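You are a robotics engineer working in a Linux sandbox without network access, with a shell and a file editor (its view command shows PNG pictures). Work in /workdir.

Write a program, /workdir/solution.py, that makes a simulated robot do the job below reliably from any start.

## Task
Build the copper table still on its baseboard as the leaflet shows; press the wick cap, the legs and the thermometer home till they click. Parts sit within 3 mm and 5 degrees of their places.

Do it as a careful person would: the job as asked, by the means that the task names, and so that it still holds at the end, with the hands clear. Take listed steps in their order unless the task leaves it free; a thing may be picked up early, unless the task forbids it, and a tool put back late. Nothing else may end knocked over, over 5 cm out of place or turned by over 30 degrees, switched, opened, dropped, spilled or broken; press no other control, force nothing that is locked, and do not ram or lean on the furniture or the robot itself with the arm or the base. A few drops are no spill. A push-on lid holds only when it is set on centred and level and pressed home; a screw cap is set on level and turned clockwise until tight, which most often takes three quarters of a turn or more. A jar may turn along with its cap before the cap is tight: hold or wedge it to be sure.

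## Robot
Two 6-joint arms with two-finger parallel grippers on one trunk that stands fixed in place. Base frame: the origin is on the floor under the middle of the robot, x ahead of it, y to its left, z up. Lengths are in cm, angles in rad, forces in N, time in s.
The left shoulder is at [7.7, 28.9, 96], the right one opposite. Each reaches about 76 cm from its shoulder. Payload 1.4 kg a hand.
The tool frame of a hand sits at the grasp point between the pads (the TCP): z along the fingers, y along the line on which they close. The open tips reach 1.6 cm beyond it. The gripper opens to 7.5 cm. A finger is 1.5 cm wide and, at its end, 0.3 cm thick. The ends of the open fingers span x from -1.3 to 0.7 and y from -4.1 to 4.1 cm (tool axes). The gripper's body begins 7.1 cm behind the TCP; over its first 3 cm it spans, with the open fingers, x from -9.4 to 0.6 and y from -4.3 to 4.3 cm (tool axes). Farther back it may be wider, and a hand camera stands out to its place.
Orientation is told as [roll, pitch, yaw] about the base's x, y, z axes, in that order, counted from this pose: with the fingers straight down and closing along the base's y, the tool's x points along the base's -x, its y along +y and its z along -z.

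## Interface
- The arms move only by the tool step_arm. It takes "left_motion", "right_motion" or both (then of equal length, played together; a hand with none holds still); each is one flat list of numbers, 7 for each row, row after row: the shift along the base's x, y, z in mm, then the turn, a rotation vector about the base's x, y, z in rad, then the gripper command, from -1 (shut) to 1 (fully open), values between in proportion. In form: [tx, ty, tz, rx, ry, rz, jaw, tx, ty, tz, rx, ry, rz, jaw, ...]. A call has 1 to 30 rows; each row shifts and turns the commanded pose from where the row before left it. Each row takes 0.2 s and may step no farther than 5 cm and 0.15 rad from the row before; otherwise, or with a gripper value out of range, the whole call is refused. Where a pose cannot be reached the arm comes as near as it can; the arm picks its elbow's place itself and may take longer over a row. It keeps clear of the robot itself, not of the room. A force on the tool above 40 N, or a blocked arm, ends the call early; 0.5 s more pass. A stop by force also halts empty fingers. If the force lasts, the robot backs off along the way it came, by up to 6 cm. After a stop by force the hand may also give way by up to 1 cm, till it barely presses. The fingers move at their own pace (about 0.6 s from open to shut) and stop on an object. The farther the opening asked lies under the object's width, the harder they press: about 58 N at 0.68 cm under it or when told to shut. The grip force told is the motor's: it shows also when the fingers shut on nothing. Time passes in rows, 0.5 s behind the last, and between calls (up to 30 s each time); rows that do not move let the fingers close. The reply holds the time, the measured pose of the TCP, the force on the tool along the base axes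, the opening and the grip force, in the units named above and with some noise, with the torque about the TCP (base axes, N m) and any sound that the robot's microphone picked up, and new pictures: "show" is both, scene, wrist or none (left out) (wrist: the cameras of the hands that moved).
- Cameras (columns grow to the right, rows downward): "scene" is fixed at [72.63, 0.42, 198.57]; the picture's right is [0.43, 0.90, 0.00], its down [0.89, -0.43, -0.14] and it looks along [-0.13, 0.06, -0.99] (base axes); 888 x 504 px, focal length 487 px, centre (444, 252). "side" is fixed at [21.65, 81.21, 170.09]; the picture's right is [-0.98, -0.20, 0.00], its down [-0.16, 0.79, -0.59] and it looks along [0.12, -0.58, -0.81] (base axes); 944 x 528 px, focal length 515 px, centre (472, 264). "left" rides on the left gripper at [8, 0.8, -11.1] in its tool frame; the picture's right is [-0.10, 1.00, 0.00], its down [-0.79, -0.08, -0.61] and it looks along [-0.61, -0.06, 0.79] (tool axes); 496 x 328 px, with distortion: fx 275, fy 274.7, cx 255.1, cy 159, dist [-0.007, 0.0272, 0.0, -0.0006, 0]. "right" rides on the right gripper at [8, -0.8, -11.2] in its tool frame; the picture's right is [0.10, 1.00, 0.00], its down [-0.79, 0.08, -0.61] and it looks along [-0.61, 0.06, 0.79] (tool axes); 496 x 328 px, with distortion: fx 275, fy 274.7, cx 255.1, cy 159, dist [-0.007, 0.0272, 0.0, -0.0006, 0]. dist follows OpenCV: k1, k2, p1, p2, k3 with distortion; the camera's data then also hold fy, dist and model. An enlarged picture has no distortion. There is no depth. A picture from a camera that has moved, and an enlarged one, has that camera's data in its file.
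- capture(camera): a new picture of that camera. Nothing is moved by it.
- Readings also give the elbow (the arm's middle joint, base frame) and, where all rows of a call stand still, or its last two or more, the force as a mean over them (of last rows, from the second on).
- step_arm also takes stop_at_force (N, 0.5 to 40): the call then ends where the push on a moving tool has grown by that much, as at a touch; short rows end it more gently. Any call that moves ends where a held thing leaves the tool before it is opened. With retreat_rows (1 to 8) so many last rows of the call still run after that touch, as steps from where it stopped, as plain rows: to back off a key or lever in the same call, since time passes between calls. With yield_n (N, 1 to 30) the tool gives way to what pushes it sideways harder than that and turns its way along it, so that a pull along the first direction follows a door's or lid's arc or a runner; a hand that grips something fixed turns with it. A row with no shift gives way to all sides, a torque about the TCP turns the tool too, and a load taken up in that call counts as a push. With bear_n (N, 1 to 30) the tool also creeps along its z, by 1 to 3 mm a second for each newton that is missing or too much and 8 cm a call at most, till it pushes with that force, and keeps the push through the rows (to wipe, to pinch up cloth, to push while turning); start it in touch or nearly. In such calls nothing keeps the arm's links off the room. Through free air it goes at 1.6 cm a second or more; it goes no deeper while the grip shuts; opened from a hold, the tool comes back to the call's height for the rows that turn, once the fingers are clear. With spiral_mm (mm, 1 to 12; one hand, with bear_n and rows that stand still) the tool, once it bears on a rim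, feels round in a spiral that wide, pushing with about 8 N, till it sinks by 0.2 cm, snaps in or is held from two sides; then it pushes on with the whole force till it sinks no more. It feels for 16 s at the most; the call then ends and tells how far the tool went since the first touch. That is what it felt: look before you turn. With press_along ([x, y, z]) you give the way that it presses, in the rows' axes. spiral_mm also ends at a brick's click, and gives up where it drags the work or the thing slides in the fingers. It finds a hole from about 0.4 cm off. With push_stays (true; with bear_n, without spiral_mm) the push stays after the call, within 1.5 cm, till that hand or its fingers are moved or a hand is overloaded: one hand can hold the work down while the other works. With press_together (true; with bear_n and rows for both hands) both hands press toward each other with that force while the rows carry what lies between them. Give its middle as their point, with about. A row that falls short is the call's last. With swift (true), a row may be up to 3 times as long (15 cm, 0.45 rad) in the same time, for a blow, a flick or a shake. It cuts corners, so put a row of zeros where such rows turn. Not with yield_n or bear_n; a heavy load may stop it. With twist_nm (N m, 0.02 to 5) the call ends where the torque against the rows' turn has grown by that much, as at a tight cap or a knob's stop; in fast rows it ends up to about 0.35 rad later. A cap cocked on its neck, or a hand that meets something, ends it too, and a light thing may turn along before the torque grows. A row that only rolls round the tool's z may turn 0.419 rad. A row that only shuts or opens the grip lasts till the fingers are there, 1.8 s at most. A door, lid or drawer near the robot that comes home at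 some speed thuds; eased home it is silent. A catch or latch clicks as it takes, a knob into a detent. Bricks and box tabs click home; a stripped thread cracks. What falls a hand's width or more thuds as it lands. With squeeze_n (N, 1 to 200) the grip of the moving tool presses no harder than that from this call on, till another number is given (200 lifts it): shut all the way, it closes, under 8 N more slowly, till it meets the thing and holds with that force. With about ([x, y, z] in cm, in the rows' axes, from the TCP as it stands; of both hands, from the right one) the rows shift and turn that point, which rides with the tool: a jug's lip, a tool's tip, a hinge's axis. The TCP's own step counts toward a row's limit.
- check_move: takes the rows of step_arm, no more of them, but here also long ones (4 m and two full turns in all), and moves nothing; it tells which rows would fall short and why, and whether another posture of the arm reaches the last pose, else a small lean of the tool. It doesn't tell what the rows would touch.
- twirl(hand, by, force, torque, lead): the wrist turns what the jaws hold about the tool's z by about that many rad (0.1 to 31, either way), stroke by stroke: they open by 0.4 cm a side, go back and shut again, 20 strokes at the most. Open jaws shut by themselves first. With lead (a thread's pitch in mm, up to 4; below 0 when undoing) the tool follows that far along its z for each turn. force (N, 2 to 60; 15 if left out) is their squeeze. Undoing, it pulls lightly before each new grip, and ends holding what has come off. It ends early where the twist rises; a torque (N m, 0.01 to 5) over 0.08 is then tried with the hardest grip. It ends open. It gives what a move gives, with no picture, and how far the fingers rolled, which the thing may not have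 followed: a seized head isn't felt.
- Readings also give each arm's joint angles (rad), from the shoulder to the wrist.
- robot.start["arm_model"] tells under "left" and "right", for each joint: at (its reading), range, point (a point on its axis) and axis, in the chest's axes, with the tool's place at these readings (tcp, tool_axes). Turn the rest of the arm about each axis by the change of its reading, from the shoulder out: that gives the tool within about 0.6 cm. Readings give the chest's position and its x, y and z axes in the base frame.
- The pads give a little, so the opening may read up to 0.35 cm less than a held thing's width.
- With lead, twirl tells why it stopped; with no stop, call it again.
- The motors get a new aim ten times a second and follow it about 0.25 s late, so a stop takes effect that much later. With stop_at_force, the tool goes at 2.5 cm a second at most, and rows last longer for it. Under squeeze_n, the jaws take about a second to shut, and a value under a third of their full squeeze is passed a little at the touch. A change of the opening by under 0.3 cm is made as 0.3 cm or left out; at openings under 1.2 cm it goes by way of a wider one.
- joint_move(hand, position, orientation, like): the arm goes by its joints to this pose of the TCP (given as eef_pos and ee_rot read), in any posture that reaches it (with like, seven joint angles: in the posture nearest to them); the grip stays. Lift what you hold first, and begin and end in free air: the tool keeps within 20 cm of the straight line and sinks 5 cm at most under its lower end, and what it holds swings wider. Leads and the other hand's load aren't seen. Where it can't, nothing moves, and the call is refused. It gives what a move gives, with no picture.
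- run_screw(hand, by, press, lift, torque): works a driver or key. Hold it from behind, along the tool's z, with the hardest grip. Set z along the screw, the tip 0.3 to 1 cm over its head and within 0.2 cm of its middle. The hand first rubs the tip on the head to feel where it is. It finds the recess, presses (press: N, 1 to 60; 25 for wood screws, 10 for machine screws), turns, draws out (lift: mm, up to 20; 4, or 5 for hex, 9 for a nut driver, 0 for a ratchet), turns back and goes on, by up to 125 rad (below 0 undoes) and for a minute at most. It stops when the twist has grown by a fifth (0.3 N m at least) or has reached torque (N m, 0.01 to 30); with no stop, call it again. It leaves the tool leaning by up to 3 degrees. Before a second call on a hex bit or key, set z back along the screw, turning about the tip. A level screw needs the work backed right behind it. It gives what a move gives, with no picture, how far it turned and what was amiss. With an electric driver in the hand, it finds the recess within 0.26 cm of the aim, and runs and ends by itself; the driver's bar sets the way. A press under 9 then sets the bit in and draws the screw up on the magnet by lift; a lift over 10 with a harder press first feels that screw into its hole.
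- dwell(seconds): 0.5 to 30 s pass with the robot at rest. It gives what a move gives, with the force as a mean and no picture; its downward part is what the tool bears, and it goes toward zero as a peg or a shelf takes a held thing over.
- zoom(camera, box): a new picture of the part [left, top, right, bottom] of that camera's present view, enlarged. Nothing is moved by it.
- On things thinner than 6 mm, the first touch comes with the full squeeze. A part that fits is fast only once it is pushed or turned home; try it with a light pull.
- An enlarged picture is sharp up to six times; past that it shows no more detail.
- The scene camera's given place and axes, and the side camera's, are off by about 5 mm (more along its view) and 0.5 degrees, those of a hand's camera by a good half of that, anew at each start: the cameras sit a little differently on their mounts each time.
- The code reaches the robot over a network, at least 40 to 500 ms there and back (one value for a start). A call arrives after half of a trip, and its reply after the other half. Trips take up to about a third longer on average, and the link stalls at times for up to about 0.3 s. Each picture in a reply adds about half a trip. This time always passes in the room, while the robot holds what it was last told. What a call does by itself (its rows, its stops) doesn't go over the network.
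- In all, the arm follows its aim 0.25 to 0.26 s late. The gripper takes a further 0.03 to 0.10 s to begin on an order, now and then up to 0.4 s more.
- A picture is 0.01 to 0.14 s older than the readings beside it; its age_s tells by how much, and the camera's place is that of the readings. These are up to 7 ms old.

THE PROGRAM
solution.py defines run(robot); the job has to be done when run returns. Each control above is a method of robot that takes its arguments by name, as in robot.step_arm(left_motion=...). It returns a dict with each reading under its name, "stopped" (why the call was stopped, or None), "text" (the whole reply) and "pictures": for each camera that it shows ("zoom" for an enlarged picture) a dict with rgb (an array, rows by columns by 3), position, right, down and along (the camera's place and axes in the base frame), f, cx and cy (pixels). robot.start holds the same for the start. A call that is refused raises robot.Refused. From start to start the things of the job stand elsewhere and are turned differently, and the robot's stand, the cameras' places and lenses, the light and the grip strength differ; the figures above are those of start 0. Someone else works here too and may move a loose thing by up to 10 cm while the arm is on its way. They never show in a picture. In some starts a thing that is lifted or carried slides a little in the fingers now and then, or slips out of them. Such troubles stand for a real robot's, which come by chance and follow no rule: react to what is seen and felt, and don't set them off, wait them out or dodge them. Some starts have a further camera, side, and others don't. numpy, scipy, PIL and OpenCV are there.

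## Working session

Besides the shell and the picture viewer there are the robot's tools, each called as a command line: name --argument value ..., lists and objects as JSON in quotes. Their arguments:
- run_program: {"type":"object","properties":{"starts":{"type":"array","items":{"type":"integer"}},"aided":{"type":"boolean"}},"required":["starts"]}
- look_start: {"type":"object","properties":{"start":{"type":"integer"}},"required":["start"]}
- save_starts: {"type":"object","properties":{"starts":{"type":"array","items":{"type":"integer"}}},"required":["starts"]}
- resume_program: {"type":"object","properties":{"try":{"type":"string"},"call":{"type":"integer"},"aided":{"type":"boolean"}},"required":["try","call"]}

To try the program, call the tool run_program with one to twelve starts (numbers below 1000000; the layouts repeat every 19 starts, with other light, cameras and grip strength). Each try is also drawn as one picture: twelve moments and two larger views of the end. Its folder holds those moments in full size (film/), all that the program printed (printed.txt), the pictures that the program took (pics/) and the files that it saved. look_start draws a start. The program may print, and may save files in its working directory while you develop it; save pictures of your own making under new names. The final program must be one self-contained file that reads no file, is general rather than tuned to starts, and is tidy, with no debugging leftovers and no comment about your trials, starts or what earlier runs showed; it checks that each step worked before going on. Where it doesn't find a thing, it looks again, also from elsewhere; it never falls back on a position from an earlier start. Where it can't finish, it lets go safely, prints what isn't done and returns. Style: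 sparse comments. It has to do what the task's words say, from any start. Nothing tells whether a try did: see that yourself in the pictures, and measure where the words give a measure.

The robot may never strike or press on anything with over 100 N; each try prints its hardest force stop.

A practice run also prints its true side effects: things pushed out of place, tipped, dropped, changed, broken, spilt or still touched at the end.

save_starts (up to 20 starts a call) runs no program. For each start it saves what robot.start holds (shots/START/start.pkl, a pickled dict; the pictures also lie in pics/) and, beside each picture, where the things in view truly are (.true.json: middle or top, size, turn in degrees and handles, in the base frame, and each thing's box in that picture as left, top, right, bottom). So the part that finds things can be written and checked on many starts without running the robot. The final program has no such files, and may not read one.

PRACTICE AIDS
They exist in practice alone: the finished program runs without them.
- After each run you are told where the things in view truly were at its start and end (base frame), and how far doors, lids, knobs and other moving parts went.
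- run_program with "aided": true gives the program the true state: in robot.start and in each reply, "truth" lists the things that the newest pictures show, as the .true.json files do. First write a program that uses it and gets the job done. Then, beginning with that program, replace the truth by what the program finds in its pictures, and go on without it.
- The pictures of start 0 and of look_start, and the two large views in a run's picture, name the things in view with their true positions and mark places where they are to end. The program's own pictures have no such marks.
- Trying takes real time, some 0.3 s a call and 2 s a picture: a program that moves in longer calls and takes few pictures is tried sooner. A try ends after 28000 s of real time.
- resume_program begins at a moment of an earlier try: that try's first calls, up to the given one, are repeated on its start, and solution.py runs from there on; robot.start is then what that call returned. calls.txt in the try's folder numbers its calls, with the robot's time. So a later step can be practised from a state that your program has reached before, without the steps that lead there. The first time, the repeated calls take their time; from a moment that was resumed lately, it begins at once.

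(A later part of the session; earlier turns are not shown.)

```bash
cd /workdir; cat src/i_cell.py; cat dev/bench.py
```

```text
# ---------------------------------------------------------------- the two arms at the table

PARK = {"left": np.array([1.45, -0.25, 1.95, 1.3, 0, 0]), "right": np.array([-1.45, -0.25, 1.95, 1.3, 0, 0])}
CLEAR = 0.3


class Cell:
    def __init__(self, robot):
        self.link = Link(robot)
        self.arms = [Arm(self.link, name) for name in HANDS]
        self.fixed = [Camera(self.link, name) for name in ("scene", "side") if name in robot.start["pictures"]]
        self.things = [Body(kind) for kind in CORES for _ in range(3 if kind == "leg" else 1)]
        self.board, self.corners, self.changes, self.calibrated = self.named("baseboard"), None, None, False

    def other(self, arm):
        return self.arms[arm is self.arms[0]]

    def named(self, kind):
        return next(body for body in self.things if body.kind == kind)

    def besides(self, *bodies):
        return [body for body in self.things if body.local is not None and body not in bodies]

    def hiding(self, camera, *but):
        """The solids that may stand between a camera and the given bodies."""
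        placed = solids(b for b in self.besides(*but) if b.sure or b.clarity > 0.45)
        return placed + [s for arm in self.arms for s in screens(arm, arm is camera)]

    def travel(self, arm, q):
        room, part = Room(solids(self.besides(arm.load)), self.other(arm)), arm.load
        way = room.route(arm, q, arm.width, (part.shape, part.local)) if part else room.route(arm, q, arm.jaw)
        arm.refuge = None
        arm.follow(way)
        if np.abs(q - arm.q).max() > 0.03:
            arm.follow([q])
        arm.refuge = arm.T

    def park(self, *arms):
        for arm in arms or sorted(self.arms, key=lambda arm: -arm.T[2, 3]):
            if np.abs(PARK[arm.name] - arm.q).max() > 0.15:
                self.travel(arm, PARK[arm.name])
            arm.drift, arm.refuge, arm.jaw = arm.stand, None, arm.jaw if arm.load else OPEN

    def register(self, camera, focus, radius, *but, doubt=0.2):
        """A picture of the room round a point, with the camera's place corrected by what it sees of the still."""
        view, F, still = camera.look(focus, radius), pose(focus), [b for b in self.besides(*but) if self.board.bears(b)]
        group = sorted([(b.shape, inv(F) @ b.T) for b in still], key=lambda g: norm(apply(g[1], g[0].centre)))
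        fit = seek([view], group, F, belief(doubt, 0.3), self.hiding(camera, *still))
        view.tied = fit.score > 0.25 and fit.count > 60
        if view.tied:
            camera.drift, view.T = F @ inv(fit.T) @ camera.drift, F @ inv(fit.T) @ view.T
        return view

    def watch(self, arm, postures, eyes, part, placed, focus, own, hiding):
        """Takes a hand to the posture from which it best sees a part from across the line of sight `own`, if it can."""
        sight = unit(focus - eyes)
        score = norm(np.cross(sight, own), axis=1) * np.minimum(norm(sight[:, :2], axis=1) + 0.2, 1) - 0.004 * norm(focus - eyes, axis=1)
        score = score * 0.6 ** failed(arm, postures)
        best = np.argsort(-score)[:30]
        for i in best:
            P = part.shape.edges(placed, eyes[i], 0.4)[0]
            seen = ~np.any([shape.hides(To, P, eyes[i]) for shape, To in hiding], 0)
            score[i] *= np.average(seen, weights=1 / (3 + norm(P - focus, axis=1)))
        room = Room(solids(self.besides()), self.other(arm))
        for i in best[np.argsort(-score[best])][:4]:
            try:
                way = room.route(arm, postures[i], arm.jaw)
            except Mishap:
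                continue
            arm.follow(way)
            return True
        return False

    def lookouts(self, wanted):
        """The fixed cameras, then the hands' cameras over one place after another."""
        for camera in self.fixed:
            if self.board.sure:
                self.register(camera, self.board.centre, 20, doubt=1)
            whole = camera.whole()
            view = camera.mosaic(whole)
            if camera.before:
                lost = [(b.shape, b.before) for b in wanted if b.before is not None]
                moved = solids(b for b in self.besides() if b.sure and (b.before is None or norm(b.T - b.before) > 1))
                changes = Changes(view, camera.before, whole, lost, moved)
                self.changes = self.changes or changes
                yield camera, changes
            yield camera, Survey(view)
        if self.calibrated or not self.board.sure:
            places = [body.centre for body in self.besides() if not body.sure]
            for point in places + [np.array([x, y, TABLE]) for x in (40, 66) for y in (42, 12, -12, -42)]:
                arm = self.arms[int(point[1] < 0)]
                postures, eyes = vantages(arm, Room(solids(self.besides()), self.other(arm)), point, (28, 38), TABLE + 14)
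                if len(postures) and not arm.load:
                    self.travel(arm, postures[np.argmax(unit(eyes - point)[:, 2])])
                    yield arm, Survey(arm.whole())
                    self.park(arm)

    def examine(self, part, fits, eye):
        """Looks at a part from near by and from the side, and takes the fit that this bears out best."""
        shape, T = part.shape, fits[0].T
        point, own = apply(T, shape.centre), unit(apply(T, shape.centre) - eye)
        part.put(T)
        for arm in self.arms[::1 if point[1] > 0 else -1]:
            room, hiding = Room(solids(self.besides()), self.other(arm)), solids(self.besides(part))
            if not arm.load and self.watch(arm, *vantages(arm, room, point, (24, 31, 39), TABLE + 11), part, T, point, own, hiding):
                break
        else:
            return
        view, hiding, best = arm.look(point, shape.radius + 3.5), self.hiding(arm, part), 0
        self.park(arm)
        for fit in fits[:6]:
            F = pose(apply(fit.T, shape.centre))
            doubt = np.linalg.inv(fit.info + belief(2, 12)) + np.linalg.inv(belief([0.5, 0.5, 1], 2, rot(swing(EZ, own))))
            near = seek([view], [(shape, inv(F) @ fit.T)], F, np.linalg.inv(doubt), hiding)
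            worth = near.score + 0.5 * fit.score - 0.005 * near.strain
            if near.score > CLEAR * part.faint and worth > best:
                part.put(grounded(shape, end_for_end(view, part, near.T @ inv(F) @ fit.T, hiding), 0.35))
                best, part.sure = worth, True
        if part.sure and part.kind == "cooler":
            part.put(respun([view], part, hiding))

    def track(self, part, fits, survey, others):
        """Examines the likeliest places of a part that has strayed."""
        shape, likely, trusted = part.shape, [], self.changes and part.missed % 2 == 0
        puzzled = isinstance(survey, Changes) and max(fit.score for fit in fits) < 0.6
        for fit in fits + (survey.find(part.kind, as_leaning(part.kind), others) if puzzled else []):
            support = self.changes.support(shape, fit.T, self.hiding(self.fixed[0], part)) if trusted else 1
            if fit.score > 0.25 * part.faint and support > 0.3:
                worth = fit.score * support * np.sqrt(survey.covered([(shape, fit.T)]).sum()) * (1.3 if fit in fits else 1)
                likely.append((worth, apply(fit.T, shape.centre), fit))
        likely.sort(key=lambda place: -place[0])
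        for _ in range(3):
            if likely and not part.sure:
                near = [fit for _, point, fit in likely if norm(point - likely[0][1]) < shape.radius]
                likely, part.clicked = [place for place in likely if place[2] not in near], False
                self.examine(part, near, survey.view.eye)

    def find(self, body, camera, survey):
        """Places a thing by its best fit in a survey."""
        kind, known, ring = body.kind, body.local is not None, self.named("ring")
        riders = {b: inv(body.T) @ b.T for b in self.besides(body) if body.bears(b)}
        if kind == "block" and not known:
            riders = dict(zip((b for b in self.things if b.kind == "leg"), (pose([x, 0, 0.6]) for x in PEGS)))
        extras, others = [(b.shape, L) for b, L in riders.items()], self.hiding(camera, body, *riders)
        fits = [refine(survey.view, [(body.shape, np.eye(4)), *extras], body.T, 0.4, 2, others)] if known else []
        strayed = self.calibrated and kind in KIT
        if kind == "rest" and ring.sure and ring.parent is None and ring.T[2, 3] > TABLE + 1:
            fits.append(best_spin(survey.view, kind, shifted(ring.T, EZ * (TABLE - ring.T[2, 3])), others))
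        else:
            fits += survey.find(kind, as_laid_out(kind) * (kind != "leg") + (as_fallen(kind) if strayed else []), others, extras)
        if not fits:
            return
        fit = max(fits, key=merit)
        stays = body.parent and norm(fit.T[:3] - body.T[:3], axis=0)[2:] @ [5, 1] < 0.8
        if body.parent and self.board.bears(body) and fit.score < 0.45:
            body.sure = fits[0].score > 0.12 or fits[0].count < 25
        elif strayed and not stays:
            self.track(body, fits, survey, others)
        elif fit.score > max(0.2, body.clarity):
            if body is self.board and fit.score > 0.4:
                # The baseboard stands flat on the table, so any height or tilt in the fit is the camera's error.
                move = pose([*fit.T[:2, 3], TABLE]) @ spin(heading(fit.T[:, 0])) @ inv(fit.T)
                fit.T, camera.drift, survey.view.T[:] = move @ fit.T, move @ camera.drift, move @ survey.view.T
            if not stays:
                body.put(fit.T)
            turn = np.sqrt(np.linalg.inv(fit.info + belief(1, 20))[5, 5])
            plain = (kind not in KIT or fit.score > 0.4 * body.faint) and (kind not in ("ring", "cooler") or turn < 1.3 * DEG)
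            body.clarity, body.sure = fit.score, fit.score > 0.32 and (stays or plain)
            for rider in [] if known else riders:
                rider.parent, rider.local, rider.sure = body, riders[rider], True

    def search(self):
        """Looks for whatever is not surely placed, from one camera after another."""
        wanted = [body for body in self.things if not body.sure]
        for body in wanted:
            body.clarity, self.changes = 0, None
        for camera, survey in self.lookouts(wanted) if wanted else ():
            if self.corners is None:
                self.corners = survey.corners
            for body in wanted:
                if not body.sure:
                    self.find(body, camera, survey)
            if all(body.sure for body in wanted if body.kind != "rest"):
                break
        for body in wanted:
            body.sure, body.clarity = body.sure or self.calibrated and body.clarity > 0, 0
            body.missed = (body.missed + 1) * (self.calibrated and not body.sure)
        self.park()
        if self.calibrated and all(body.sure for body in self.besides()):
            for camera in self.fixed:
                camera.before = camera.whole()
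            for body in self.besides():
                body.before = body.T

    def glance(self):
        """Checks with the scene camera that each thing is still where it was."""
        camera, view = self.fixed[0], None
        loose = [body for body in self.besides() if body.sure and not body.clicked and not isinstance(body.parent, Arm)]
        for body in sorted(loose, key=lambda body: body.centre[1]):
            if view is None or view.holds(view.project(apply(body.T, body.shape.points))).mean() < 0.9:
                view = camera.look(body.centre + max(18 - body.shape.radius, 0) * EY, 26)
            fit = refine(view, [(body.shape, np.eye(4))], body.T, 0.3, 1, self.hiding(camera, body))
            moved = norm(apply(fit.T, body.shape.centre) - body.centre) > (0.5 if body is self.board else 1)
            if fit.count > 25:
                body.sure, body.clarity = fit.score > max(0.13, 0.6 * body.clarity) and not moved, fit.score

    def calibrate(self):
        """Looks at the baseboard from several sides and works out the offsets of the arms and of their stand."""
        board, sights, x, middle = self.board, [], np.zeros(30), pose(self.board.T[:3, 3])
        first, drifts, corners = [(b, b.T) for b in self.besides() if not b.parent], [c.drift for c in self.fixed], self.corners
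        doubt = np.r_[np.tile(np.r_[np.array([1, 1, 1, 3, 3, 3]) * DEG, np.full(3, 0.3), np.full(3, 0.3 * DEG)], 2),
                      1.5, 1.5, 0.7, 0.5 * DEG, DEG, 2 * DEG]

        def misses(x):
            level = np.array([0, 0, 1, 1, 1, 0])
            stand, table = (nudged(middle, x[24:] * mask) @ inv(middle) for mask in (level, 1 - level))
            for arm, own in zip(self.arms, x[:24].reshape(2, 12)):
                arm.bias, arm.mount, arm.stand, arm.drift = own[:6], nudged(arm.given_mount, own[6:]), stand, stand
            for body, T in first:
                body.put(table @ T)
            for camera, drift in zip(self.fixed, drifts):
                camera.drift, self.corners = table @ drift, apply(table, corners)
            out = [W @ gap(T @ inv(stand @ forward(arm.name, arm.true(raw)) @ arm.mount) @ board.T @ inv(L), seen)
                   for arm, raw, T, L, seen, W in sights]
            return np.r_[np.ravel([r / (1 + r @ r / 30) ** 0.25 for r in out]), x / doubt]

        misses(x)
        for arm in self.arms:
            postures, eyes = vantages(arm, Room(solids(self.besides()), self.other(arm)), board.centre, (25, 33, 42), TABLE + 16)
            apart, good = 0.02 * eyes[:, 2] - norm(postures[:, 4:], axis=1), 0
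            for i in range(min(9, len(postures))):
                q = postures[np.argmax(apart)]
                apart = np.minimum(apart if i else np.inf, norm((postures - q) * [1.5, 1.5, 1.5, 1, 1, 0.6], axis=1))
                self.travel(arm, q)
                view = arm.zoom((70, 0), (426, 235))
                F, wide = pose(view.eye), 3.5 if good == 0 else 2 if good < 3 else 0.8
                along, L = unit(board.centre - view.eye), inv(F) @ board.T
                guesses = [nudged(F, np.r_[along * a, along * b * DEG] * wide) for a in (-0.5, 0, 0.5) for b in (-1.4, -0.7, 0, 0.7, 1.4)]
                fit = seek([view], [(board.shape, L)], F, belief(0.6 * wide, wide), self.hiding(arm, board), guesses)
                if fit.score > 0.35 and fit.count > 150:
                    spread = np.linalg.inv(fit.info + belief(9, 30)) + np.linalg.inv(belief(0.06, 0.08))
                    sights.append((arm, arm.motors() + arm.loose, view.T, L, fit.T, np.linalg.cholesky(np.linalg.inv(spread)).T))
                    for _ in range(3):
                        r = misses(x)
                        J = np.array([misses(x + d) - r for d in np.diag(doubt) / 100]).T * 100
                        x = x - doubt * np.linalg.lstsq(J, r, rcond=None)[0]
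                    misses(x)
                    good += 1
                if good == 6:
                    break
            if good < 3:
                raise Mishap("the %s hand's camera does not find the baseboard" % arm.name)
            self.park(arm)
        self.glance()
        self.calibrated = board.sure
exec(open('/workdir/dev/replay.py').read()); exec(open('/workdir/dev/drops.py').read())
def case(run,kind,c,b,a,st,M):
    j=state(run,st); cam=j.fixed[0]
    class Rb:
        Refused=Exception; n=a-1
        def nxt(s,**k):
            s.n+=1; f=M[s.n]; return dict(text='',pictures={os.path.basename(f)[:-4].split('_')[1]:picture(f)})
        capture=zoom=nxt
    cam.link.robot=Rb(); w=cam.whole(); v=cam.mosaic(w)
    part=next(p for p in j.parts if p.kind==kind and not j.board.bears(p))
    return j,part,v,View(picture(M[b]),w.T),w
```

```bash
cd /workdir; cat src/k_job.py
```

```text
# ---------------------------------------------------------------- the job

class Job(Cell):
    def __init__(self, robot):
        super().__init__(robot)
        self.parts, self.sockets = [body for kind in KIT for body in self.things if body.kind == kind], {}

    def goal(self, part):
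        kit = KIT[part.kind]
        T = pose(apply(self.named(kit.on).T, kit.at), self.board.T[:3, :3]) @ pose([*self.sockets.get(part, (0, 0)), 0])
        funnel = self.named("coil")
        if part.kind == "head" and self.board.bears(funnel):
            T = shifted(T, (self.named("sieve").centre - T[:3, 3]) * [0.5, 0.5, 0])
            T = T @ spin(np.clip(heading(apply(inv(T) @ funnel.T, 9 * EZ)), -2 * DEG, 2 * DEG))
        return T

    def home(self, part):
        kit = KIT[part.kind]
        if not (part.sure and part.parent is self.named(kit.on)):
            return False
        if kit.click:
            return part.clicked
        off = inv(self.goal(part)) @ part.T
        turn = 0 if kit.turns == 36 else wrap(heading(off[:, 0]), 2 * np.pi / kit.turns)
        return norm(off[:3, 3]) < 0.3 and off[2, 2] > np.cos(4.5 * DEG) and abs(turn) < (3 if part.kind == "head" else 4.5) * DEG

    @contextlib.contextmanager
    def foreseen(self, part):
        """For a while, things stand as they will when a part's turn has come."""
        before = [(p, p.parent, p.local) for p in self.parts[:self.parts.index(part)] if not self.board.bears(p)]
        for p, _, _ in before:
            p.put(self.goal(p), self.named(KIT[p.kind].on))
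        yield self.goal(part)
        for p, parent, local in before:
            p.parent, p.local = parent, local

    def demands(self, part, T):
        """How far a part has to rise to come free of a place, and how hard it is pressed there."""
        kit = KIT[part.kind]
        seated = norm((T - self.goal(part))[:2, 3]) < 1.5
        return (kit.gates[0] + 1.5, kit.click) if seated else (3, 0)

    def options(self, T, held, room, wanted=(True, True), push=0):
        G, widths, _ = held
        return np.array([effort(arm, room, T @ G, opening(widths)[:, None], w, push) for arm, w in zip(self.arms, wanted)])

    def room(self, part, T):
        return Room(solids(self.besides(part)) + [(part.shape, T)])

    def unseen(self, part, T, hands):
        """For each tool pose, how much more of a part is hidden from the hand's camera than need be."""
        eyes, points = (hands @ self.arms[0].mount)[:, :3, 3], apply(T, part.shape.points)
        hidden = np.mean([np.any([shape.hides(To, eyes, p) for shape, To in solids(self.besides(part))], 0)
                          for p in points[::len(points) // 6]], 0)
        return np.maximum(hidden - hidden.min(initial=1) - 0.25, 0)

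    def choose(self, part, start, goal):
        """The cost, arm, hold and width that take a part from one pose to another."""
        G, widths, costs = held = holds_between(part, start, goal)
        here, there, turns, (rise, push) = self.room(part, start), self.room(part, goal), KIT[part.kind].turns, self.demands(part, goal)
        pick = self.options(start, held, here, np.isfinite(best_turn(self.options(goal, held, None), turns)))
        put, handy = self.options(goal, held, there, np.isfinite(best_turn(pick, turns)), push), np.isfinite(pick).any(0)
        pick[:, handy] += 4 * self.unseen(part, start, start @ G[handy])
        for _ in range(60):
            total = pick + best_turn(put, turns) + costs[:, None]
            a, h, t = np.unravel_index(np.argmin(total), total.shape)
            if np.isinf(total[a, h, t]):
                break
            same = np.arange(t, t + 36, 36 // turns) % 36
            u, arm, width = same[np.argmin(put[a, h, same])], self.arms[a], opening(widths[h])
            if way_out(arm, here, start @ G[h, t], width, self.demands(part, start)[0]) is None:
                pick[a, h, t] = np.inf
            elif way_out(arm, there, goal @ G[h, u], width, rise) is None:
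                put[a, h, u] = np.inf
            else:
                return Plan(total[a, h, t], arm, G[h, t], widths[h])
        return NO_PLAN

    def free_places(self, part, flat):
        """Poses in which a part can be set down between the other things, and how cramped each is."""
        yaws = [0] if KIT[part.kind].turns == 36 and flat[2, 2] > 0.95 else np.arange(12) * 30 * DEG
        if part.kind == "ring" and self.named("rest").sure and flat[2, 3] > TABLE + 1.5:
            return shifted(self.named("rest").T, 1.8 * EZ) @ spin(yaws), 0 * yaws
        others = cKDTree(np.concatenate([apply(b.T, b.shape.points) for b in self.besides(part)])[:, :2])
        spots = (pose(np.reshape(np.mgrid[20:75:3.0, -55:56:3.0, :1], (3, -1)).T)[:, None] @ spin(yaws)).reshape(-1, 4, 4)
        footprint = apply(spots, thinned(apply(flat, np.r_[part.shape.points, [part.shape.centre]]) * [1, 1, 0], 1.2))[..., :2]
        clear = others.query(footprint, distance_upper_bound=7)[0].min(1) - 1
        ok = within(self.corners, footprint, -3.5).all(1) & (clear > 1)
        return spots[ok] @ flat, 0.25 * np.maximum(5.5 - clear[ok], 0)

    def detour(self, part, flat, goal):
        """The best way to a goal with a new grip on the table between: its cost, the first plan and that place."""
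        G, _, costs = held = holds_between(part, part.T, flat)
        places, rough = self.free_places(part, flat)
        with self.foreseen(part):
            last = self.options(goal, held, self.room(part, goal), push=self.demands(part, goal)[1])
        upright = (np.abs((flat @ G)[..., 2, 1]) < 0.1) & ((flat @ G)[..., 2, 2] < -0.5)
        for end in self.options(part.T, held, self.room(part, part.T)), last:
            known = np.where(upright, best_turn(end, KIT[part.kind].turns) + costs[:, None], np.inf)
            least = np.full(len(places), np.inf)
            for arm, cost in zip(self.arms, known):
                ok = np.isfinite(cost)
                for hold, c in list(zip(G[ok], cost[ok]))[::ok.sum() // 150 + 1]:
                    least = np.minimum(least, c + effort(arm, None, places @ hold, 0))
            rough = rough + least
        best = (np.inf, NO_PLAN, None)
        for _ in range(12):
            if not np.isfinite(rough).any() or rough.min() + 0.5 > best[0]:
                break
            T = places[np.argmin(rough)]
            rough = rough + 1.5 * (norm(places[:, :3, 3] - T[:3, 3], axis=1) < 7) * (places[:, :3, 2] @ T[:3, 2] > 0.8)
            first = self.choose(part, part.T, T)
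            if first.arm:
                with self.foreseen(part):
                    best = min(best, (first.cost + self.choose(part, T, goal).cost, first, T), key=lambda way: way[0])
        return best

    def next_move(self, part):
        """The plan for a part, and the place on the table where it is to be gripped anew, if it needs one."""
        goal, flats = self.goal(part), as_set_down(part.kind)
        plan = self.choose(part, part.T, goal)
        if plan.cost < 3.5:
            return plan, None
        places, cramped = self.free_places(part, flats[0])
        handy = places[np.argsort(cramped + 0.1 * norm(np.abs(places[:, :2, 3]) - [38, 22], axis=1))[:1]]
        for end, flat in [(goal, flat) for flat in flats] + [(end, flat) for end in handy for flat in flats[1:]]:
            cost, first, place = self.detour(part, flat, end)
            if cost + 0.5 < plan.cost:
                return first, place
            if plan.arm:
                return plan, None
        raise Mishap("neither hand can bring the %s to its place" % part.kind)

    def spot(self, arm, part, shift, turn):
        """Measures a part that stands or lies with a hand's camera."""
        view = arm.look(part.centre, part.shape.radius + 2 * shift + 0.5)
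        F = pose(part.centre)
        fit = seek([view], [(part.shape, inv(F) @ part.T)], F, doubt_at_rest(part.T, shift, turn), self.hiding(arm, part))
        if fit.score < CLEAR * part.faint:
            part.sure = False
            raise Mishap("the %s is not where it was" % part.kind)
        part.put(fit.T @ inv(F) @ part.T)

    def take(self, part, plan):
        (arm, G, width), rise, planned = plan[1:], self.demands(part, part.T)[0], part.T
        back = way_out(arm, self.room(part, part.T), part.T @ G, opening(width), rise)
        arm.jaw = opening(width)
        self.travel(arm, arm.solve(shifted(part.T @ G, back))[0])
        self.spot(arm, part, 0.5, 3)
        if KIT[part.kind].turns == 36:
            G = spin(-heading((inv(planned) @ part.T)[:, 0])) @ G
        if self.room(part, part.T).gaps(arm, arm.solve(part.T @ G)[0], opening(width)).min() < -0.15:
            raise Mishap("there is less room round the %s than it seemed" % part.kind)
        arm.reach(shifted(part.T @ G, back), 0.3, 1)
        arm.reach(part.T @ G, 0.2, 2)
        self.spot(arm, part, 0.15, 1)
        arm.reach(part.T @ G, 0.12, 5)
        if norm(gap(arm.T, part.T @ G)[:3]) > 0.6:
            raise Mishap("the %s hand does not get to the %s" % (arm.name, part.kind))
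        ground = apply(part.T, part.shape.cloud)[:, 2].min() if part.kind == "leg" else TABLE
        if width < 2.5 and balls(arm, arm.q, width)[:, 2].min() < ground + 0.5:
            arm.lower(0.3, 0.15)
        arm.grip(0, squeeze_n=KIT[part.kind].squeeze)
        if abs(arm.width + 0.12 - width) > min(0.45, 0.5 * width):
            part.sure = False
            arm.grip(opening(width))
            raise Mishap("the fingers have not closed on the %s" % part.kind)
        held = inv(arm.T) @ part.T
        held = shifted(held, -EY * apply(held @ G, PAD)[1])
        if part.kind == "leg":
            pinch = apply(held, apply(G, PAD) * EZ) * [1, 0, 1]
            held = pose(pinch, rot(swing(held[:3, 2], held[:3, 2] * [1, 0, 1]))) @ shifted(held, -pinch)
        part.parent, part.local, part.width = arm, held, arm.width
        arm.load, arm.refuge = part, None
        arm.reach(shifted(arm.T, rise * EZ), 0.6, 2)
        self.gauge(arm, [arm.look(part.centre, part.shape.radius + 2)], 0.25, 4)

    def gauge(self, arm, views, shift, turn):
        """Measures how a part sits in the fingers; tells whether it is seen there."""
        part, F, wide = arm.load, arm.T @ pose(PAD), turn >= 3
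        prior = belief([shift, min(shift, 0.1), shift], [min(turn / 2, 2), turn, min(turn / 2, 2)], F[:3, :3])
        thin = part.kind == "leg"
        if thin and len(views) == 1:
            # One picture tells neither the depth nor the swing of so thin a thing.
            turn, prior = 0, prior + belief([9, 9, 0.15], 1.2, rot(swing(EZ, part.centre - views[0].eye)))
        hiding = solids(self.besides(part)) + screens(arm, len(views) == 1)
        if part.kind == "cooler" and wide:
            part.put(respun(views, part, hiding), arm)
        group = [(part.shape, inv(F) @ part.T)]
        swung = list(F @ pose(R=rot(np.outer(np.arange(-4, 5) / 2 * turn * DEG, EY)))) if turn > 5 else None
        fit = seek(views, group, F, prior, hiding, swung)
        if wide and (fit.score < 0.45 or thin):
            down, most = unit(-F[2, :3] * [1, 0, 1]), 70 if turn and fit.score < 0.45 else 0
            slid = [F @ pose(R=rot(a * DEG * EY)) @ pose(d * down) for a in range(-most, most + 1, 7) for d in np.arange(-1, 3.1, 0.5)]
            rivals = [seek(views, group, T, prior, hiding) for view in views for T in likeliest(view, group, slid, hiding, 0.7, 4)]
            rivals = [rival for rival in rivals if rival.score > fit.score + 0.04 and (thin or rival.total > fit.total)]
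            fit = max([fit, *rivals], key=lambda rival: merit(rival) + 3 * (rival is fit))
        seen = fit.score > 0.24 * part.faint
        if seen:
            part.put(fit.T @ inv(F) @ part.T, arm)
        return seen

    def measure(self, arm, watcher, goal, wide=False):
        """The shift and turn that would take the part in the hand to the goal."""
        part = arm.load
        focus, radius = part.centre - EZ, part.shape.radius + (4 if wide else 2)
        own, across = (self.register(camera, focus, radius) for camera in (arm, watcher))
        views, both, slide = [across], own.tied and across.tied, (0.3, 3) if wide else (0.15, 1.5)
        if not both:
            seen = self.gauge(arm, [own], *slide)
            views += [self.register(camera, focus, radius + 2) for camera in self.fixed if camera is not watcher]
        if not any(view.tied for view in (own, *views)):
            raise Mishap("the still is not where it was")
        # The hand's own camera tells little along its line of sight.
        F = pose(part.centre)
        prior = belief([0.03, 0.03, 0.25], 0.2, rot(swing(EZ, part.centre - own.eye))) if own.tied else belief(0.25, 0.7)
        views = [view for view in views if view.tied]
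        if part.kind == "head":
            part.put(respun([own, *views], part, self.hiding(None, part)), arm)
        move = seek(views, [(part.shape, inv(F) @ part.T)], F, prior, self.hiding(watcher, part)).T @ inv(F)
        arm.drift, own.T = move @ arm.drift, move @ own.T
        if both:
            seen = self.gauge(arm, [own, across], *slide)
        if not seen:
            raise Mishap("the %s is not seen in the fingers" % part.kind)
        return gap(part.T, goal)

    def aim(self, arm, goal):
        """The goal, turned to suit the arm that holds the part, and the way out for its fingers, if there are any."""
        part = arm.load
        goals, (rise, push) = goal @ TURNS[::36 // KIT[part.kind].turns], self.demands(part, goal)
        room, width = self.room(part, goal), opening(arm.width)
        cost = effort(arm, room, goals @ inv(part.local), width, push=push)
        for i in np.argsort(cost)[:np.isfinite(cost).sum()]:
            back = way_out(arm, room, goals[i] @ inv(part.local), width, rise)
            if back is not None:
                return goals[i], back

    def carry(self, arm, goal):
        """Brings the part in the hand over a place, allowing for any slide on the way."""
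        part = arm.load
        for _ in range(3):
            aimed, held = self.aim(arm, goal), part.local
            if not aimed:
                raise Mishap("the %s cannot be set in as it is held" % part.kind)
            turned, back = aimed
            self.travel(arm, arm.solve(shifted(turned, self.demands(part, goal)[0] * EZ) @ inv(held))[0])
            self.gauge(arm, [arm.look(part.centre, part.shape.radius + 2)], 0.4, 8)
            if norm(gap(held, part.local) * [1, 1, 1, 8, 8, 8]) < 0.6:
                break
        return turned, back

    def post(self, arm, goal):
        """Brings the other hand's camera to where it sees the part and its seat from the side."""
        part, watcher, (rise, push) = arm.load, self.other(arm), self.demands(arm.load, goal)
        T, placed = goal @ inv(part.local), shifted(goal, KIT[part.kind].gates[0] * EZ)
        q, focus = arm.solve(T)[0], placed[:3, 3] + 0.5 * EZ
        postures, eyes = vantages(watcher, Room(solids(self.besides()), arm, q), focus, (24, 31, 39, 48))
        for busy in *arm.solve(shifted(T, np.array([rise * EZ, -4.5 * T[:3, 2]])))[0], arm.pressing(q, push):
            ok = Room([], arm, busy).gaps(watcher, postures, watcher.jaw).min(-1) > 1.5
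            postures, eyes = postures[ok], eyes[ok]
        hiding = solids(self.besides(part)) + screens(arm, False, arm.solve(placed @ inv(part.local))[0])
        own = unit(focus - (T @ arm.mount)[:3, 3])
        return watcher if self.watch(watcher, postures, eyes, part, placed, focus, own, hiding) else self.fixed[-1]

    def enter(self, arm, watcher, goal):
        """Lines the part up as it glides down to each opening, and lowers it; tells whether it went into the last."""
        part, kit = arm.load, KIT[arm.load.kind]
        for gate in kit.gates:
            high = (part.T - goal)[2, 3] - gate
            if high > 1.3 and not arm.lower(high - 1, 0.7):
                return False
            for i, hover in enumerate((0.6, 0.4, 0.3, 0.25, 0.25, 0.25)):
                arm.trim(shifted(goal, (gate + hover) * EZ) @ inv(part.local), part.local[:3, 3])
                d = self.measure(arm, watcher, goal)
                if norm(d[:2]) < kit.play * (0.7 + 0.15 * i) and norm(d[3:5 + (kit.turns < 36)]) < 1.2 * DEG:
                    break
            if norm(d[:2]) > 0.3:
                return False
        arm.lower((part.T - goal)[2, 3], 0.4)
        for _ in range(2):
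            d = self.measure(arm, watcher, goal)
            if -d[2] < kit.gates[-1] - 0.25:
                return norm(d[:2]) < 0.4
            arm.bear(arm.T, 3)
        return False

    def press(self, arm, watcher, goal, sway):
        """Bears on the part, in ever firmer strokes if it is one that clicks; tells whether it is home."""
        part, click, heard = arm.load, KIT[arm.load.kind].click, self.link.clicks
        T = shifted(goal, (part.T - goal)[:3, 3] * [1, 1, 0.5]) @ inv(part.local)
        with contextlib.suppress(Mishap):
            arm.bear(T, 3)
            borne = (part.T - goal)[2, 3] > -0.45
            for force in range(click - 4, 31, 5) if click and borne else ():
                T = shifted(T, EZ * (arm.T - T)[2, 3] / 2)
                if self.link.clicks > heard or not arm.stroke(T, force, sway):
                    break
            arm.bear(arm.T, 0)
            arm.relax()
        if click and self.link.clicks > heard:
            part.put(goal, arm)
            return True
        return abs(self.measure(arm, watcher, goal)[2]) < min(0.55 * KIT[part.kind].gates[-1], 0.5) and not click

    def release(self, arm, back, parent=None):
        part, width = arm.load, opening(arm.width)
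        arm.line(arm.T)
        part.put(part.T, parent)
        part.clarity, arm.load, arm.refuge = 0, None, shifted(arm.T, back)
        arm.grip(width)
        arm.reach(arm.refuge, 0.6, 1)

    def set_down(self, arm, place):
        part = arm.load
        place, back = self.carry(arm, place)
        arm.reach(shifted(place, 3 * EZ) @ inv(part.local), 0.2, 2)
        arm.lower(3.6, 0.4)
        self.release(arm, back)
        part.put(grounded(part.shape, shifted(place, (part.T - place)[:3, 3] * [1, 1, 0]), 1.2))
        self.spot(arm, part, 0.4, 4)

    def put_aside(self, arm):
        """Sets the part in the hand down wherever its hold allows, if need be from a finger's width up."""
        part, ways = arm.load, []
        flats = as_set_down(part.kind)
        for flat in flats + [shifted(flat, EZ) for flat in flats] + [resting(part.kind, part.T[:3, :3])]:
            places, cost = self.free_places(part, flat)
            cost = cost + effort(arm, None, places[:, None] @ TURNS[::max(3, 36 // KIT[part.kind].turns)] @ inv(part.local), 0).min(1)
            cost = cost + norm(places[:, :3, 3] - self.board.centre, axis=1) / 40
            for place in places[np.argsort(cost)[:np.isfinite(cost).sum()]][:60:3]:
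                if len(ways) < 6 and self.aim(arm, place):
                    with self.foreseen(part) as goal:
                        ways.append((self.choose(part, place, goal).cost, place))
            if ways:
                return self.set_down(arm, min(ways, key=lambda way: way[0])[1])
        raise Mishap("there is no place to set the %s down" % part.kind)

    def shift(self, part, plan, place):
        self.take(part, plan)
        self.set_down(plan.arm, place)
        self.park()

    def prepare(self, part):
        """Moves a part now if the still, once it is built up, would be in the way."""
        flat = as_set_down(part.kind)[0]
        with self.foreseen(part) as goal:
            later = self.choose(part, part.T, goal).cost
            later = min(later, self.detour(part, flat, goal)[0]) if later > 3.5 else later
        if later > 3.5:
            cost, plan, place = self.detour(part, flat, goal)
            if cost + 1 < later:
                self.shift(part, plan, place)

    def fetch(self, part):
        """Takes a part in a hold that suits its seat, by way of other places on the table if need be."""
        for _ in range(4):
            plan, place = self.next_move(part)
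            if place is None:
                return self.take(part, plan)
            self.shift(part, plan, place)
        raise Mishap("the %s does not come to lie handily" % part.kind)

    def seat(self, arm):
        part, kit = arm.load, KIT[arm.load.kind]
        goal, back = self.carry(arm, self.goal(part))
        for attempt in range(4):
            if attempt % 2 == 0:
                watcher = self.post(arm, goal)
            if norm(self.measure(arm, watcher, goal, True)[3:]) > 14 * DEG:
                raise Mishap("the %s has turned in the fingers" % part.kind)
            arm.reach(shifted(goal, (kit.gates[0] + 1) * EZ) @ inv(part.local), 0.2, 2)
            if self.enter(arm, watcher, goal) and any(self.press(arm, watcher, goal, sway) for sway in SWAYS.get(part.kind, [0])):
                break
            arm.line(shifted(arm.T, (kit.gates[0] + 1.3 - (part.T - goal)[2, 3]) * EZ))
            self.other(arm).shunned.append(self.other(arm).q)
        else:
            raise Mishap("the %s does not go in" % part.kind)
        part.clicked, arm.shunned, self.other(arm).shunned = kit.click > 0, [], []
        self.release(arm, back, self.named(kit.on))
        views = [self.register(camera, part.centre, part.shape.radius + 2, part) for camera in self.arms + self.fixed]
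        F, hiding = pose(part.centre), solids(self.besides(part)) + screens(arm, True)
        fit = seek([view for view in views if view.tied], [(part.shape, inv(F) @ part.T)], F, belief(0.2, 2), hiding)
        part.sure = fit.score > 0.25 * part.faint
        if part.sure:
            part.put(fit.T @ inv(F) @ part.T, part.parent)
        self.park(self.other(arm), arm)
        if part.kind == "head":
            views = [self.register(camera, part.centre, part.shape.radius + 2, part) for camera in self.fixed]
            part.put(respun([view for view in views if view.tied], part, self.hiding(None, part)), part.parent)

    def recover(self):
        """Gets both hands clear after a mishap, and notes a part that has left the fingers."""
        for arm in self.arms:
            part = arm.load
            with contextlib.suppress(Mishap):
                arm.relax()
            if np.abs(PARK[arm.name] - arm.q).max() > 0.15:
                arm.shunned.append(arm.q)
                with contextlib.suppress(Mishap):
                    arm.reach(shifted(arm.T, 2.5 * EZ) if arm.refuge is None else arm.refuge, 0.6, 1)
            if part and arm.width < part.width - min(0.6, 0.6 * part.width):
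                part.put(shifted(as_set_down(part.kind)[0], part.centre * [1, 1, 0]))
                part.sure, arm.load, arm.jaw = False, None, OPEN
            arm.refuge = None

    def advance(self, part, failures):
        """One try at the next step."""
        for body in self.board, part:
            if body.local is None or self.calibrated and not body.sure:
                raise Mishap("the %s is not to be found" % body.kind)
        if not self.calibrated:
            self.calibrate()
            far_first = sorted(THIRDS, key=lambda p: -apply(self.board.T, [*p, 0])[0])
            self.sockets = dict(zip((p for p in self.parts if p.kind == "leg"), far_first))
            return
        for arm in self.arms:
            if arm.load and (arm.load is not part or failures % 2 == 0 or not self.aim(arm, self.goal(part))):
                self.put_aside(arm)
                self.park()
        if any(part.bears(p) and not p.clicked for p in self.parts if p is not part):
            raise Mishap("the %s has shifted under the parts on it" % part.kind)
        if not isinstance(part.parent, Arm):
            if failures < 4 and part.kind in ("burner", "ring") and all(p.sure for p in self.parts):
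                for later in self.parts[self.parts.index(part) + 1:]:
                    self.prepare(later)
            self.fetch(part)
        self.seat(part.parent)

    def build(self):
        """Works through the steps; gives the parts that are not in place."""
        tries = collections.Counter()
        while True:
            part = next((part for part in self.parts if not self.home(part)), self.board)
            tries[part] += 1
            if tries[part] > 12:
                break
            try:
                self.park()
                self.glance()
                self.search()
                part = next((part for part in self.parts if not self.home(part)), None)
                if part is None:
                    return []
                self.advance(part, tries[part] - 1)
            except Exception as setback:
                print("Trying again, as %s." % setback)
                self.recover()
        for arm in 3 * self.arms:
            try:
                if arm.load:
                    self.put_aside(arm)
                self.park(arm)
            except Mishap:
                self.recover()
        return [part for part in self.parts if not self.home(part)]


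def run(robot):
    left = Job(robot).build()
    print("Not in place: %s." % ", ".join(part.kind for part in left) if left else "The still is built.")
```

```bash
cd /workdir; cat src/f_arm.py; cat dev/replay.py; ls runs/032_start107 | head -40; grep -n "STEP\|SEATED" runs/032_start107/log.txt
```

```text
# ---------------------------------------------------------------- cameras and arms

# For each joint: the dead band of its friction and the slack of its gears (rad), and its stiffness (N m / rad).
FRICTION = np.array([2.2, 11, 4.2, 2.8, 2.8, 2.8]) * 1e-3
SLACK = np.array([2.4, 0.5, 0.3, 0.2, 0.5, 0.7]) * 1e-3
STIFF = np.array([76, 76, 76, 11, 9.5, 9.5])
OPEN = 7.5


class Mishap(Exception):
    """A step did not go as meant."""


class Link:
    """The robot, its newest readings and the clicks that it has heard."""

    def __init__(self, robot):
        self.robot, self.start, self.readings, self.clicks = robot, robot.start, dict(robot.start), 0

    def call(self, control, **arguments):
        try:
            reply = getattr(self.robot, control)(**arguments)
        except self.robot.Refused as refusal:
            raise Mishap("a call was refused: %s" % refusal)
        self.clicks += any(line.startswith("heard") and ("snap" in line or "click" in line) for line in reply["text"].splitlines())
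        if control == "step_arm":
            self.readings.update(reply)
        return reply


class Camera:
    """A fixed camera; `drift` corrects its given place."""

    def __init__(self, link, name):
        self.link, self.name, self.drift, self.before = link, name, np.eye(4), None
        self.lens = View(link.start["pictures"][name])

    def placed(self, given=None):
        return self.drift @ self.lens.T

    def zoom(self, lo, hi):
        pic = self.link.call("zoom", camera=self.name, box=[int(x) for x in (*lo, *hi)])["pictures"]["zoom"]
        return View(pic, self.placed(camera_pose(pic)))

    def look(self, point, radius):
        """An enlarged picture of the room round a point."""
        lens, p = self.lens, apply(inv(self.placed()), point)
        depth = max(p[2], 1.0)
        half = lens.size * np.clip(radius * lens.f * norm(p) / depth ** 2 / lens.size[1], 1 / 12, 0.5)
        middle = np.clip(lens.c + lens.f * p[:2] / depth, half, lens.size - half)
        return self.zoom(middle - half, middle + half)

    def whole(self):
        pic = self.link.call("capture", camera=self.name)["pictures"][self.name]
        return View(pic, self.placed(camera_pose(pic)))

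    def mosaic(self, whole):
        """The whole view again, pieced together from nine enlarged pictures."""
        rgb, f, c = cv2.resize(whole.rgb, None, fx=3, fy=3, interpolation=cv2.INTER_CUBIC), 3 * whole.f, 3 * whole.c + 1
        for corner in itertools.product(range(3), repeat=2):
            lo, hi = whole.size * corner // 3, whole.size * np.add(corner, 1) // 3
            tile, patch = self.zoom(lo, hi), rgb[3 * lo[1]:3 * hi[1], 3 * lo[0]:3 * hi[0]]
            M = np.c_[f / tile.f * np.eye(2), c - f / tile.f * tile.c - 3 * lo]
            sharp = cv2.warpAffine(tile.rgb, M, patch.shape[1::-1], flags=cv2.INTER_CUBIC, borderMode=cv2.BORDER_REPLICATE)
            light, own = (cv2.blur(np.float32(image), (41, 41), borderType=cv2.BORDER_REFLECT) + 4 for image in (patch, sharp))
            patch[:] = np.clip(sharp * light / own + 0.5, 0, 255)
        return View(dict(rgb=rgb, f=f, cx=c[0] + 0.5, cy=c[1] + 0.5), whole.T)


def sag(q):
    """How far the links bend under their own weight, unseen by the motors."""
    upper, fore, hand = np.moveaxis(np.sin(np.cumsum(q[..., 1:4], -1) - [0, CRANK, CRANK]), -1, 0)
    sideways = 0.3 * np.sin(q[..., 4]) * np.cos(q[..., 1:4].sum(-1) - CRANK)
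    return DEG * np.stack([0 * hand, 0.43 * upper + 0.26 * (fore - 1), 0.36 * (fore - 1) + 0.15 * hand, 0.6 * hand, sideways, 0 * hand], -1)


class Arm(Camera):
    """Works in true poses: `bias`, `mount` and `drift` correct what the motors and the camera's data tell.

    `lead` is how far each joint's command is ahead of its motor, `loose` how far its link is.
    """

    def __init__(self, link, name):
        super().__init__(link, name)
        self.jaw, self.stand, self.load, self.refuge, self.shunned = OPEN, np.eye(4), None, None, []
        self.bias, self.lead, self.loose = np.zeros((3, 6))
        self.mount = self.given_mount = inv(read_pose(link.start, name)) @ self.lens.T

    def motors(self, given=None):
        read = read_pose(self.link.readings, self.name) if given is None else given @ inv(self.given_mount)
        return inverse(self.name, read)[0]

    def true(self, raw):
        return raw + self.bias + sag(raw)

    def raw(self, q):
        return q - self.bias - sag(q - self.bias)

    @property
    def q(self):
        return self.true(self.motors() + self.loose)

    @property
    def T(self):
        return self.drift @ forward(self.name, self.q)

    @property
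    def width(self):
        return self.link.readings[self.name + "_grip_width"]

    def placed(self, given=None):
        return self.drift @ forward(self.name, self.true(self.motors(given) + self.loose)) @ self.mount

    def solve(self, T):
        q, slack = inverse(self.name, inv(self.drift) @ T)
        raw = self.raw(q)
        stretch = np.minimum(slack + 0.02, (raw[..., 2] - CRANK - 0.12) / 4)
        return q, np.minimum(stretch, np.minimum(raw - LOW, HIGH - raw).min(-1))

    def send(self, aims, **options):
        """One row for each set of joint commands; tells whether the robot took them all as given."""
        taken = True
        for i in range(0, len(aims), 30):
            before, part = self.motors(), aims[i:i + 30]
            poses = forward(self.name, np.vstack([before + self.lead, part]))
            rows = np.c_[gap(poses[:-1], poses[1:]) * [10, 10, 10, 1, 1, 1], np.full(len(part), self.jaw / 3.75 - 1)]
            reply = self.link.call("step_arm", **{self.name + "_motion": rows.ravel().tolist()}, **options)
            self.loose = np.clip(self.loose + before - self.motors(), -SLACK, SLACK)
            self.lead = np.zeros(6) if reply["stopped"] else part[-1] - self.motors()
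            if reply["stopped"]:
                raise Mishap("the %s arm was stopped: %s" % (self.name, reply["stopped"]))
            if "leant on" in reply["text"]:
                raise Mishap("the %s arm has touched something" % self.name)
            taken &= "out of reach" not in reply["text"]
        return taken

    def steer(self, aim, pace=0.02):
        start = self.motors() + self.lead
        return self.send(np.linspace(start, aim, int(np.abs(aim - start).max() / pace) + 3)[1:])

    def settle(self, before):
        """After a move in free air, a joint that has turned is led by just its dead band."""
        moved = self.motors() - before
        self.lead = np.where(np.abs(moved) > 0.0035, FRICTION * np.sign(moved), np.clip(self.lead, -FRICTION, FRICTION))

    def play(self, path, free=True):
        """One row for each posture; a joint that turns back is first led across its dead band."""
        path, band, before = np.vstack([self.q, path]), FRICTION + SLACK, self.motors()
        sides = [np.clip((self.lead - self.loose) / band, -1, 1)]
        for d in np.diff(path, axis=0):
            sides.append(np.clip(sides[-1] + d / 0.003, -1, 1))
        if (np.abs(self.lead) > 0.035).any():
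            self.steer(before + FRICTION * sides[0])
        self.send((self.raw(path) + band * np.array(sides))[1:])
        if free:
            self.settle(before)
            far = np.ptp(path, axis=0) > 0.03
            self.loose, self.lead = np.where(far, -SLACK * sides[-1], self.loose), np.where(far, FRICTION * sides[-1], self.lead)

    def line(self, T, free=True):
        start = self.T
        d = gap(start, T)
        n = int(max(norm(d[:3]) / 1.0, norm(d[3:]) / 0.06)) + 1
        q, slack = self.solve(np.array([nudged(start, d * (i + 1) / n) for i in range(n)]))
        if slack.min() < -0.03:
            raise Mishap("a pose is out of the %s arm's reach" % self.name)
        self.play(q, free)

    def trim(self, T, point=PAD):
        """A fine move for a point of the tool; a joint that would bring more doubt than gain stays still."""
        weights, before = 1 / np.r_[0.03, 0.03, 0.1, np.full(3, 0.45 * DEG)], self.motors()
        J, miss = (rates(self.name, self.q, point) * weights).T, gap(self.T @ pose(point), T @ pose(point)) * weights
        used = np.array(list(itertools.product((0, 1), repeat=6)))
        d = np.linalg.pinv(J * used[:, None]) @ miss * used
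        aims = np.where(used, self.loose + d + (FRICTION + SLACK) * np.sign(d), 0.6 * self.lead)
        doubt = used * norm(J, axis=0) * (0.0003 + 0.15 * np.abs(aims - d - self.lead))
        self.steer(before + aims[np.argmin(((d @ J.T - miss) ** 2 + doubt ** 2).sum(1))], 0.003)
        self.settle(before)

    def reach(self, T, within=0.1, tries=4):
        """Goes straight to a pose, then takes out what the soft joints leave."""
        for i in range(tries):
            off = norm(gap(self.T, T) * [1, 1, 0.7, 8, 8, 8])
            if off > within * (1 + 0.4 * i):
                self.line(T) if off > 0.6 else self.trim(T)
                if norm(self.link.readings[self.name + "_contact_force"]) > 20:
                    raise Mishap("the %s hand has met something" % self.name)

    def lower(self, depth, step):
        """Goes straight down in short steps; tells whether nothing held the hand up."""
        start = self.T
        for down in np.linspace(0, depth, int(abs(depth) / step) + 2)[1:]:
            self.line(shifted(start, -down * EZ), False)
            if self.T[2, 3] - start[2, 3] + down > 0.6:
                return False
        return True

    def pressing(self, q, force):
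        """The commands that push straight down: each joint is led on by as much as its share of the force bends it."""
        bend = rates(self.name, q, PAD)[..., 2] * -force / 100 / STIFF
        return self.raw(q) + bend + np.clip(bend, -FRICTION, FRICTION)

    def bear(self, T, force):
        return self.steer(self.pressing(self.solve(T)[0], force))

    def stroke(self, T, force, sway):
        """Pushes down firmly for a moment, rocking the hand by some degrees, and lets off again."""
        rise = [self.pressing(self.solve(T)[0], f) for f in np.linspace(3, force, int(force / 2.5))]
        rocked = [nudged(T, sway * DEG * np.r_[0, 0, 0, np.cos(a), np.sin(a), 0]) for a in np.arange(8 if sway else 2) * 45 * DEG]
        return self.send([*rise[1:], *self.pressing(self.solve(np.array(rocked))[0], force), *rise[::-1]])

    def relax(self):
        """Takes off whatever push the hand's readings show."""
        for _ in range(5):
            force, torque = (np.array(self.link.readings[self.name + key]) for key in ("_contact_force", "_torque"))
            if norm(force) < 7:
                break
            self.lead = -rates(self.name, self.q, np.zeros(3)) @ np.r_[force / 100, torque] / STIFF
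            self.steer(self.motors() + 0.25 * self.lead)
        self.lead = np.zeros(6)

    def follow(self, postures):
        """Goes through the postures, easing into and out of each."""
        path, u = [self.q], np.linspace(0, 1, 40)
        for q in postures:
            T = forward(self.name, path[-1] + np.outer(u, q - path[-1]))
            d = gap(T[:-1], T[1:])
            rows = np.r_[0, np.cumsum(np.maximum(norm(d[:, :3], axis=1) / 4.0, norm(d[:, 3:], axis=1) / 0.12))]
            pace = np.r_[0.4, np.ones(int(rows[-1])), 0.45, 0.15]
            path += list(path[-1] + np.outer(np.interp(np.cumsum(pace) / pace.sum() * rows[-1], rows, u), q - path[-1]))
        self.play(path[1:])

    def grip(self, width, **options):
        self.jaw = float(np.clip(width, 0, OPEN))
        self.send(np.tile(self.motors() + self.lead, (4, 1)), **options)
        if self.load is None:
            self.lead = np.clip(self.lead, -FRICTION, FRICTION)
exec(open('/workdir/dev/armview.py').read())
def served(run,call):
    """a robot whose pictures are those from the given call on"""
    class Rb:
        Refused=Exception; n=call
        def nxt(s,**k):
            s.n+=1; f=glob.glob('/workdir/runs/%s/pics/%03d_*.png'%(run,s.n))[0]
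            return dict(text='',pictures={os.path.basename(f)[:-4].split('_')[1]:picture(f)})
        capture=zoom=nxt
    return Rb()
def mosaic_at(run,call,camera):
    old=camera.link.robot; camera.link.robot=served(run,call); w=camera.whole(); v=camera.mosaic(w); camera.link.robot=old; v.plain=w; return v
def state(run,call):
    j=from_state('runs/%s/state%d.pkl'%(run,call)); st=pickle.load(open('/workdir/runs/%s/state%d.pkl'%(run,call),'rb'))
    j.link.start=dict(pictures={n:picture(f) for n in ('scene','side') for f in glob.glob('/workdir/runs/%s/pics/000_%s.png'%(run,n))})
    j.fixed=[Camera(j.link,n) for n in j.link.start['pictures']]
    for c,d in zip(j.fixed,st[3]): c.drift=d
    for a in j.arms:
        T=forward(a.name,PARK[a.name]); j.link.readings[a.name+'_eef_pos']=T[:3,3]; j.link.readings[a.name+'_ee_rot']=Rotation.from_matrix(T[:3,:3]@DOWN).as_euler('xyz')
    return j
calls.txt
film
film.png
fits
log.txt
pics
printed.txt
prof.pkl
rec.pkl
solution.py
state12.pkl
state148.pkl
state205.pkl
state263.pkl
state323.pkl
state371.pkl
state435.pkl
state486.pkl
state49.pkl
state528.pkl
state575.pkl
state681.pkl
state94.pkl
16:[12 8s] STEP burner 0 real 374 cpu 93 mem 336
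32:[49 107s] STEP burner 1 real 481 cpu 106 mem 336
84:[88 182s] SEATED burner [-0.  -0.9  0.5] 0.34
86:[94 182s] STEP cap 0 real 590 cpu 125 mem 336
151:[142 261s] SEATED cap [0.2 0.1 0. ] 0.15
153:[148 261s] STEP leg 0 real 702 cpu 140 mem 336
238:[199 346s] SEATED leg [ 0.1  0.9 -0.4] 0.67
240:[205 346s] STEP leg 0 real 817 cpu 161 mem 336
319:[257 435s] SEATED leg [ 0.1  0.3 -0.1] 0.27
321:[263 435s] STEP leg 0 real 932 cpu 183 mem 336
408:[317 529s] SEATED leg [-0.1 -0.2 -0.3] 0.15
410:[323 529s] STEP ring 0 real 1049 cpu 207 mem 336
461:[365 606s] SEATED ring [-0.4 -0.1  0.1] 0.12
463:[371 606s] STEP boiler 0 real 1158 cpu 230 mem 336
522:[429 701s] SEATED boiler [0.8 0.4 0.9] 0.31
524:[435 701s] STEP sieve 0 real 1291 cpu 260 mem 336
573:[481 780s] SEATED sieve [-0.9 -0.   0.3] 0.47
575:[486 780s] STEP glass 0 real 1391 cpu 276 mem 336
635:[523 857s] SEATED glass [1.7 0.4 0.6] 0.97
637:[528 857s] STEP cooler 0 real 1490 cpu 300 mem 336
690:[569 944s] SEATED cooler [ 0.6 -0.1 -0.4] 0.05
692:[575 944s] STEP coil 0 real 1599 cpu 322 mem 336
797:[675 1124s] SEATED coil [-1.6  1.3 -0.4] 0.89
799:[681 1124s] STEP head 0 real 1828 cpu 365 mem 336
```

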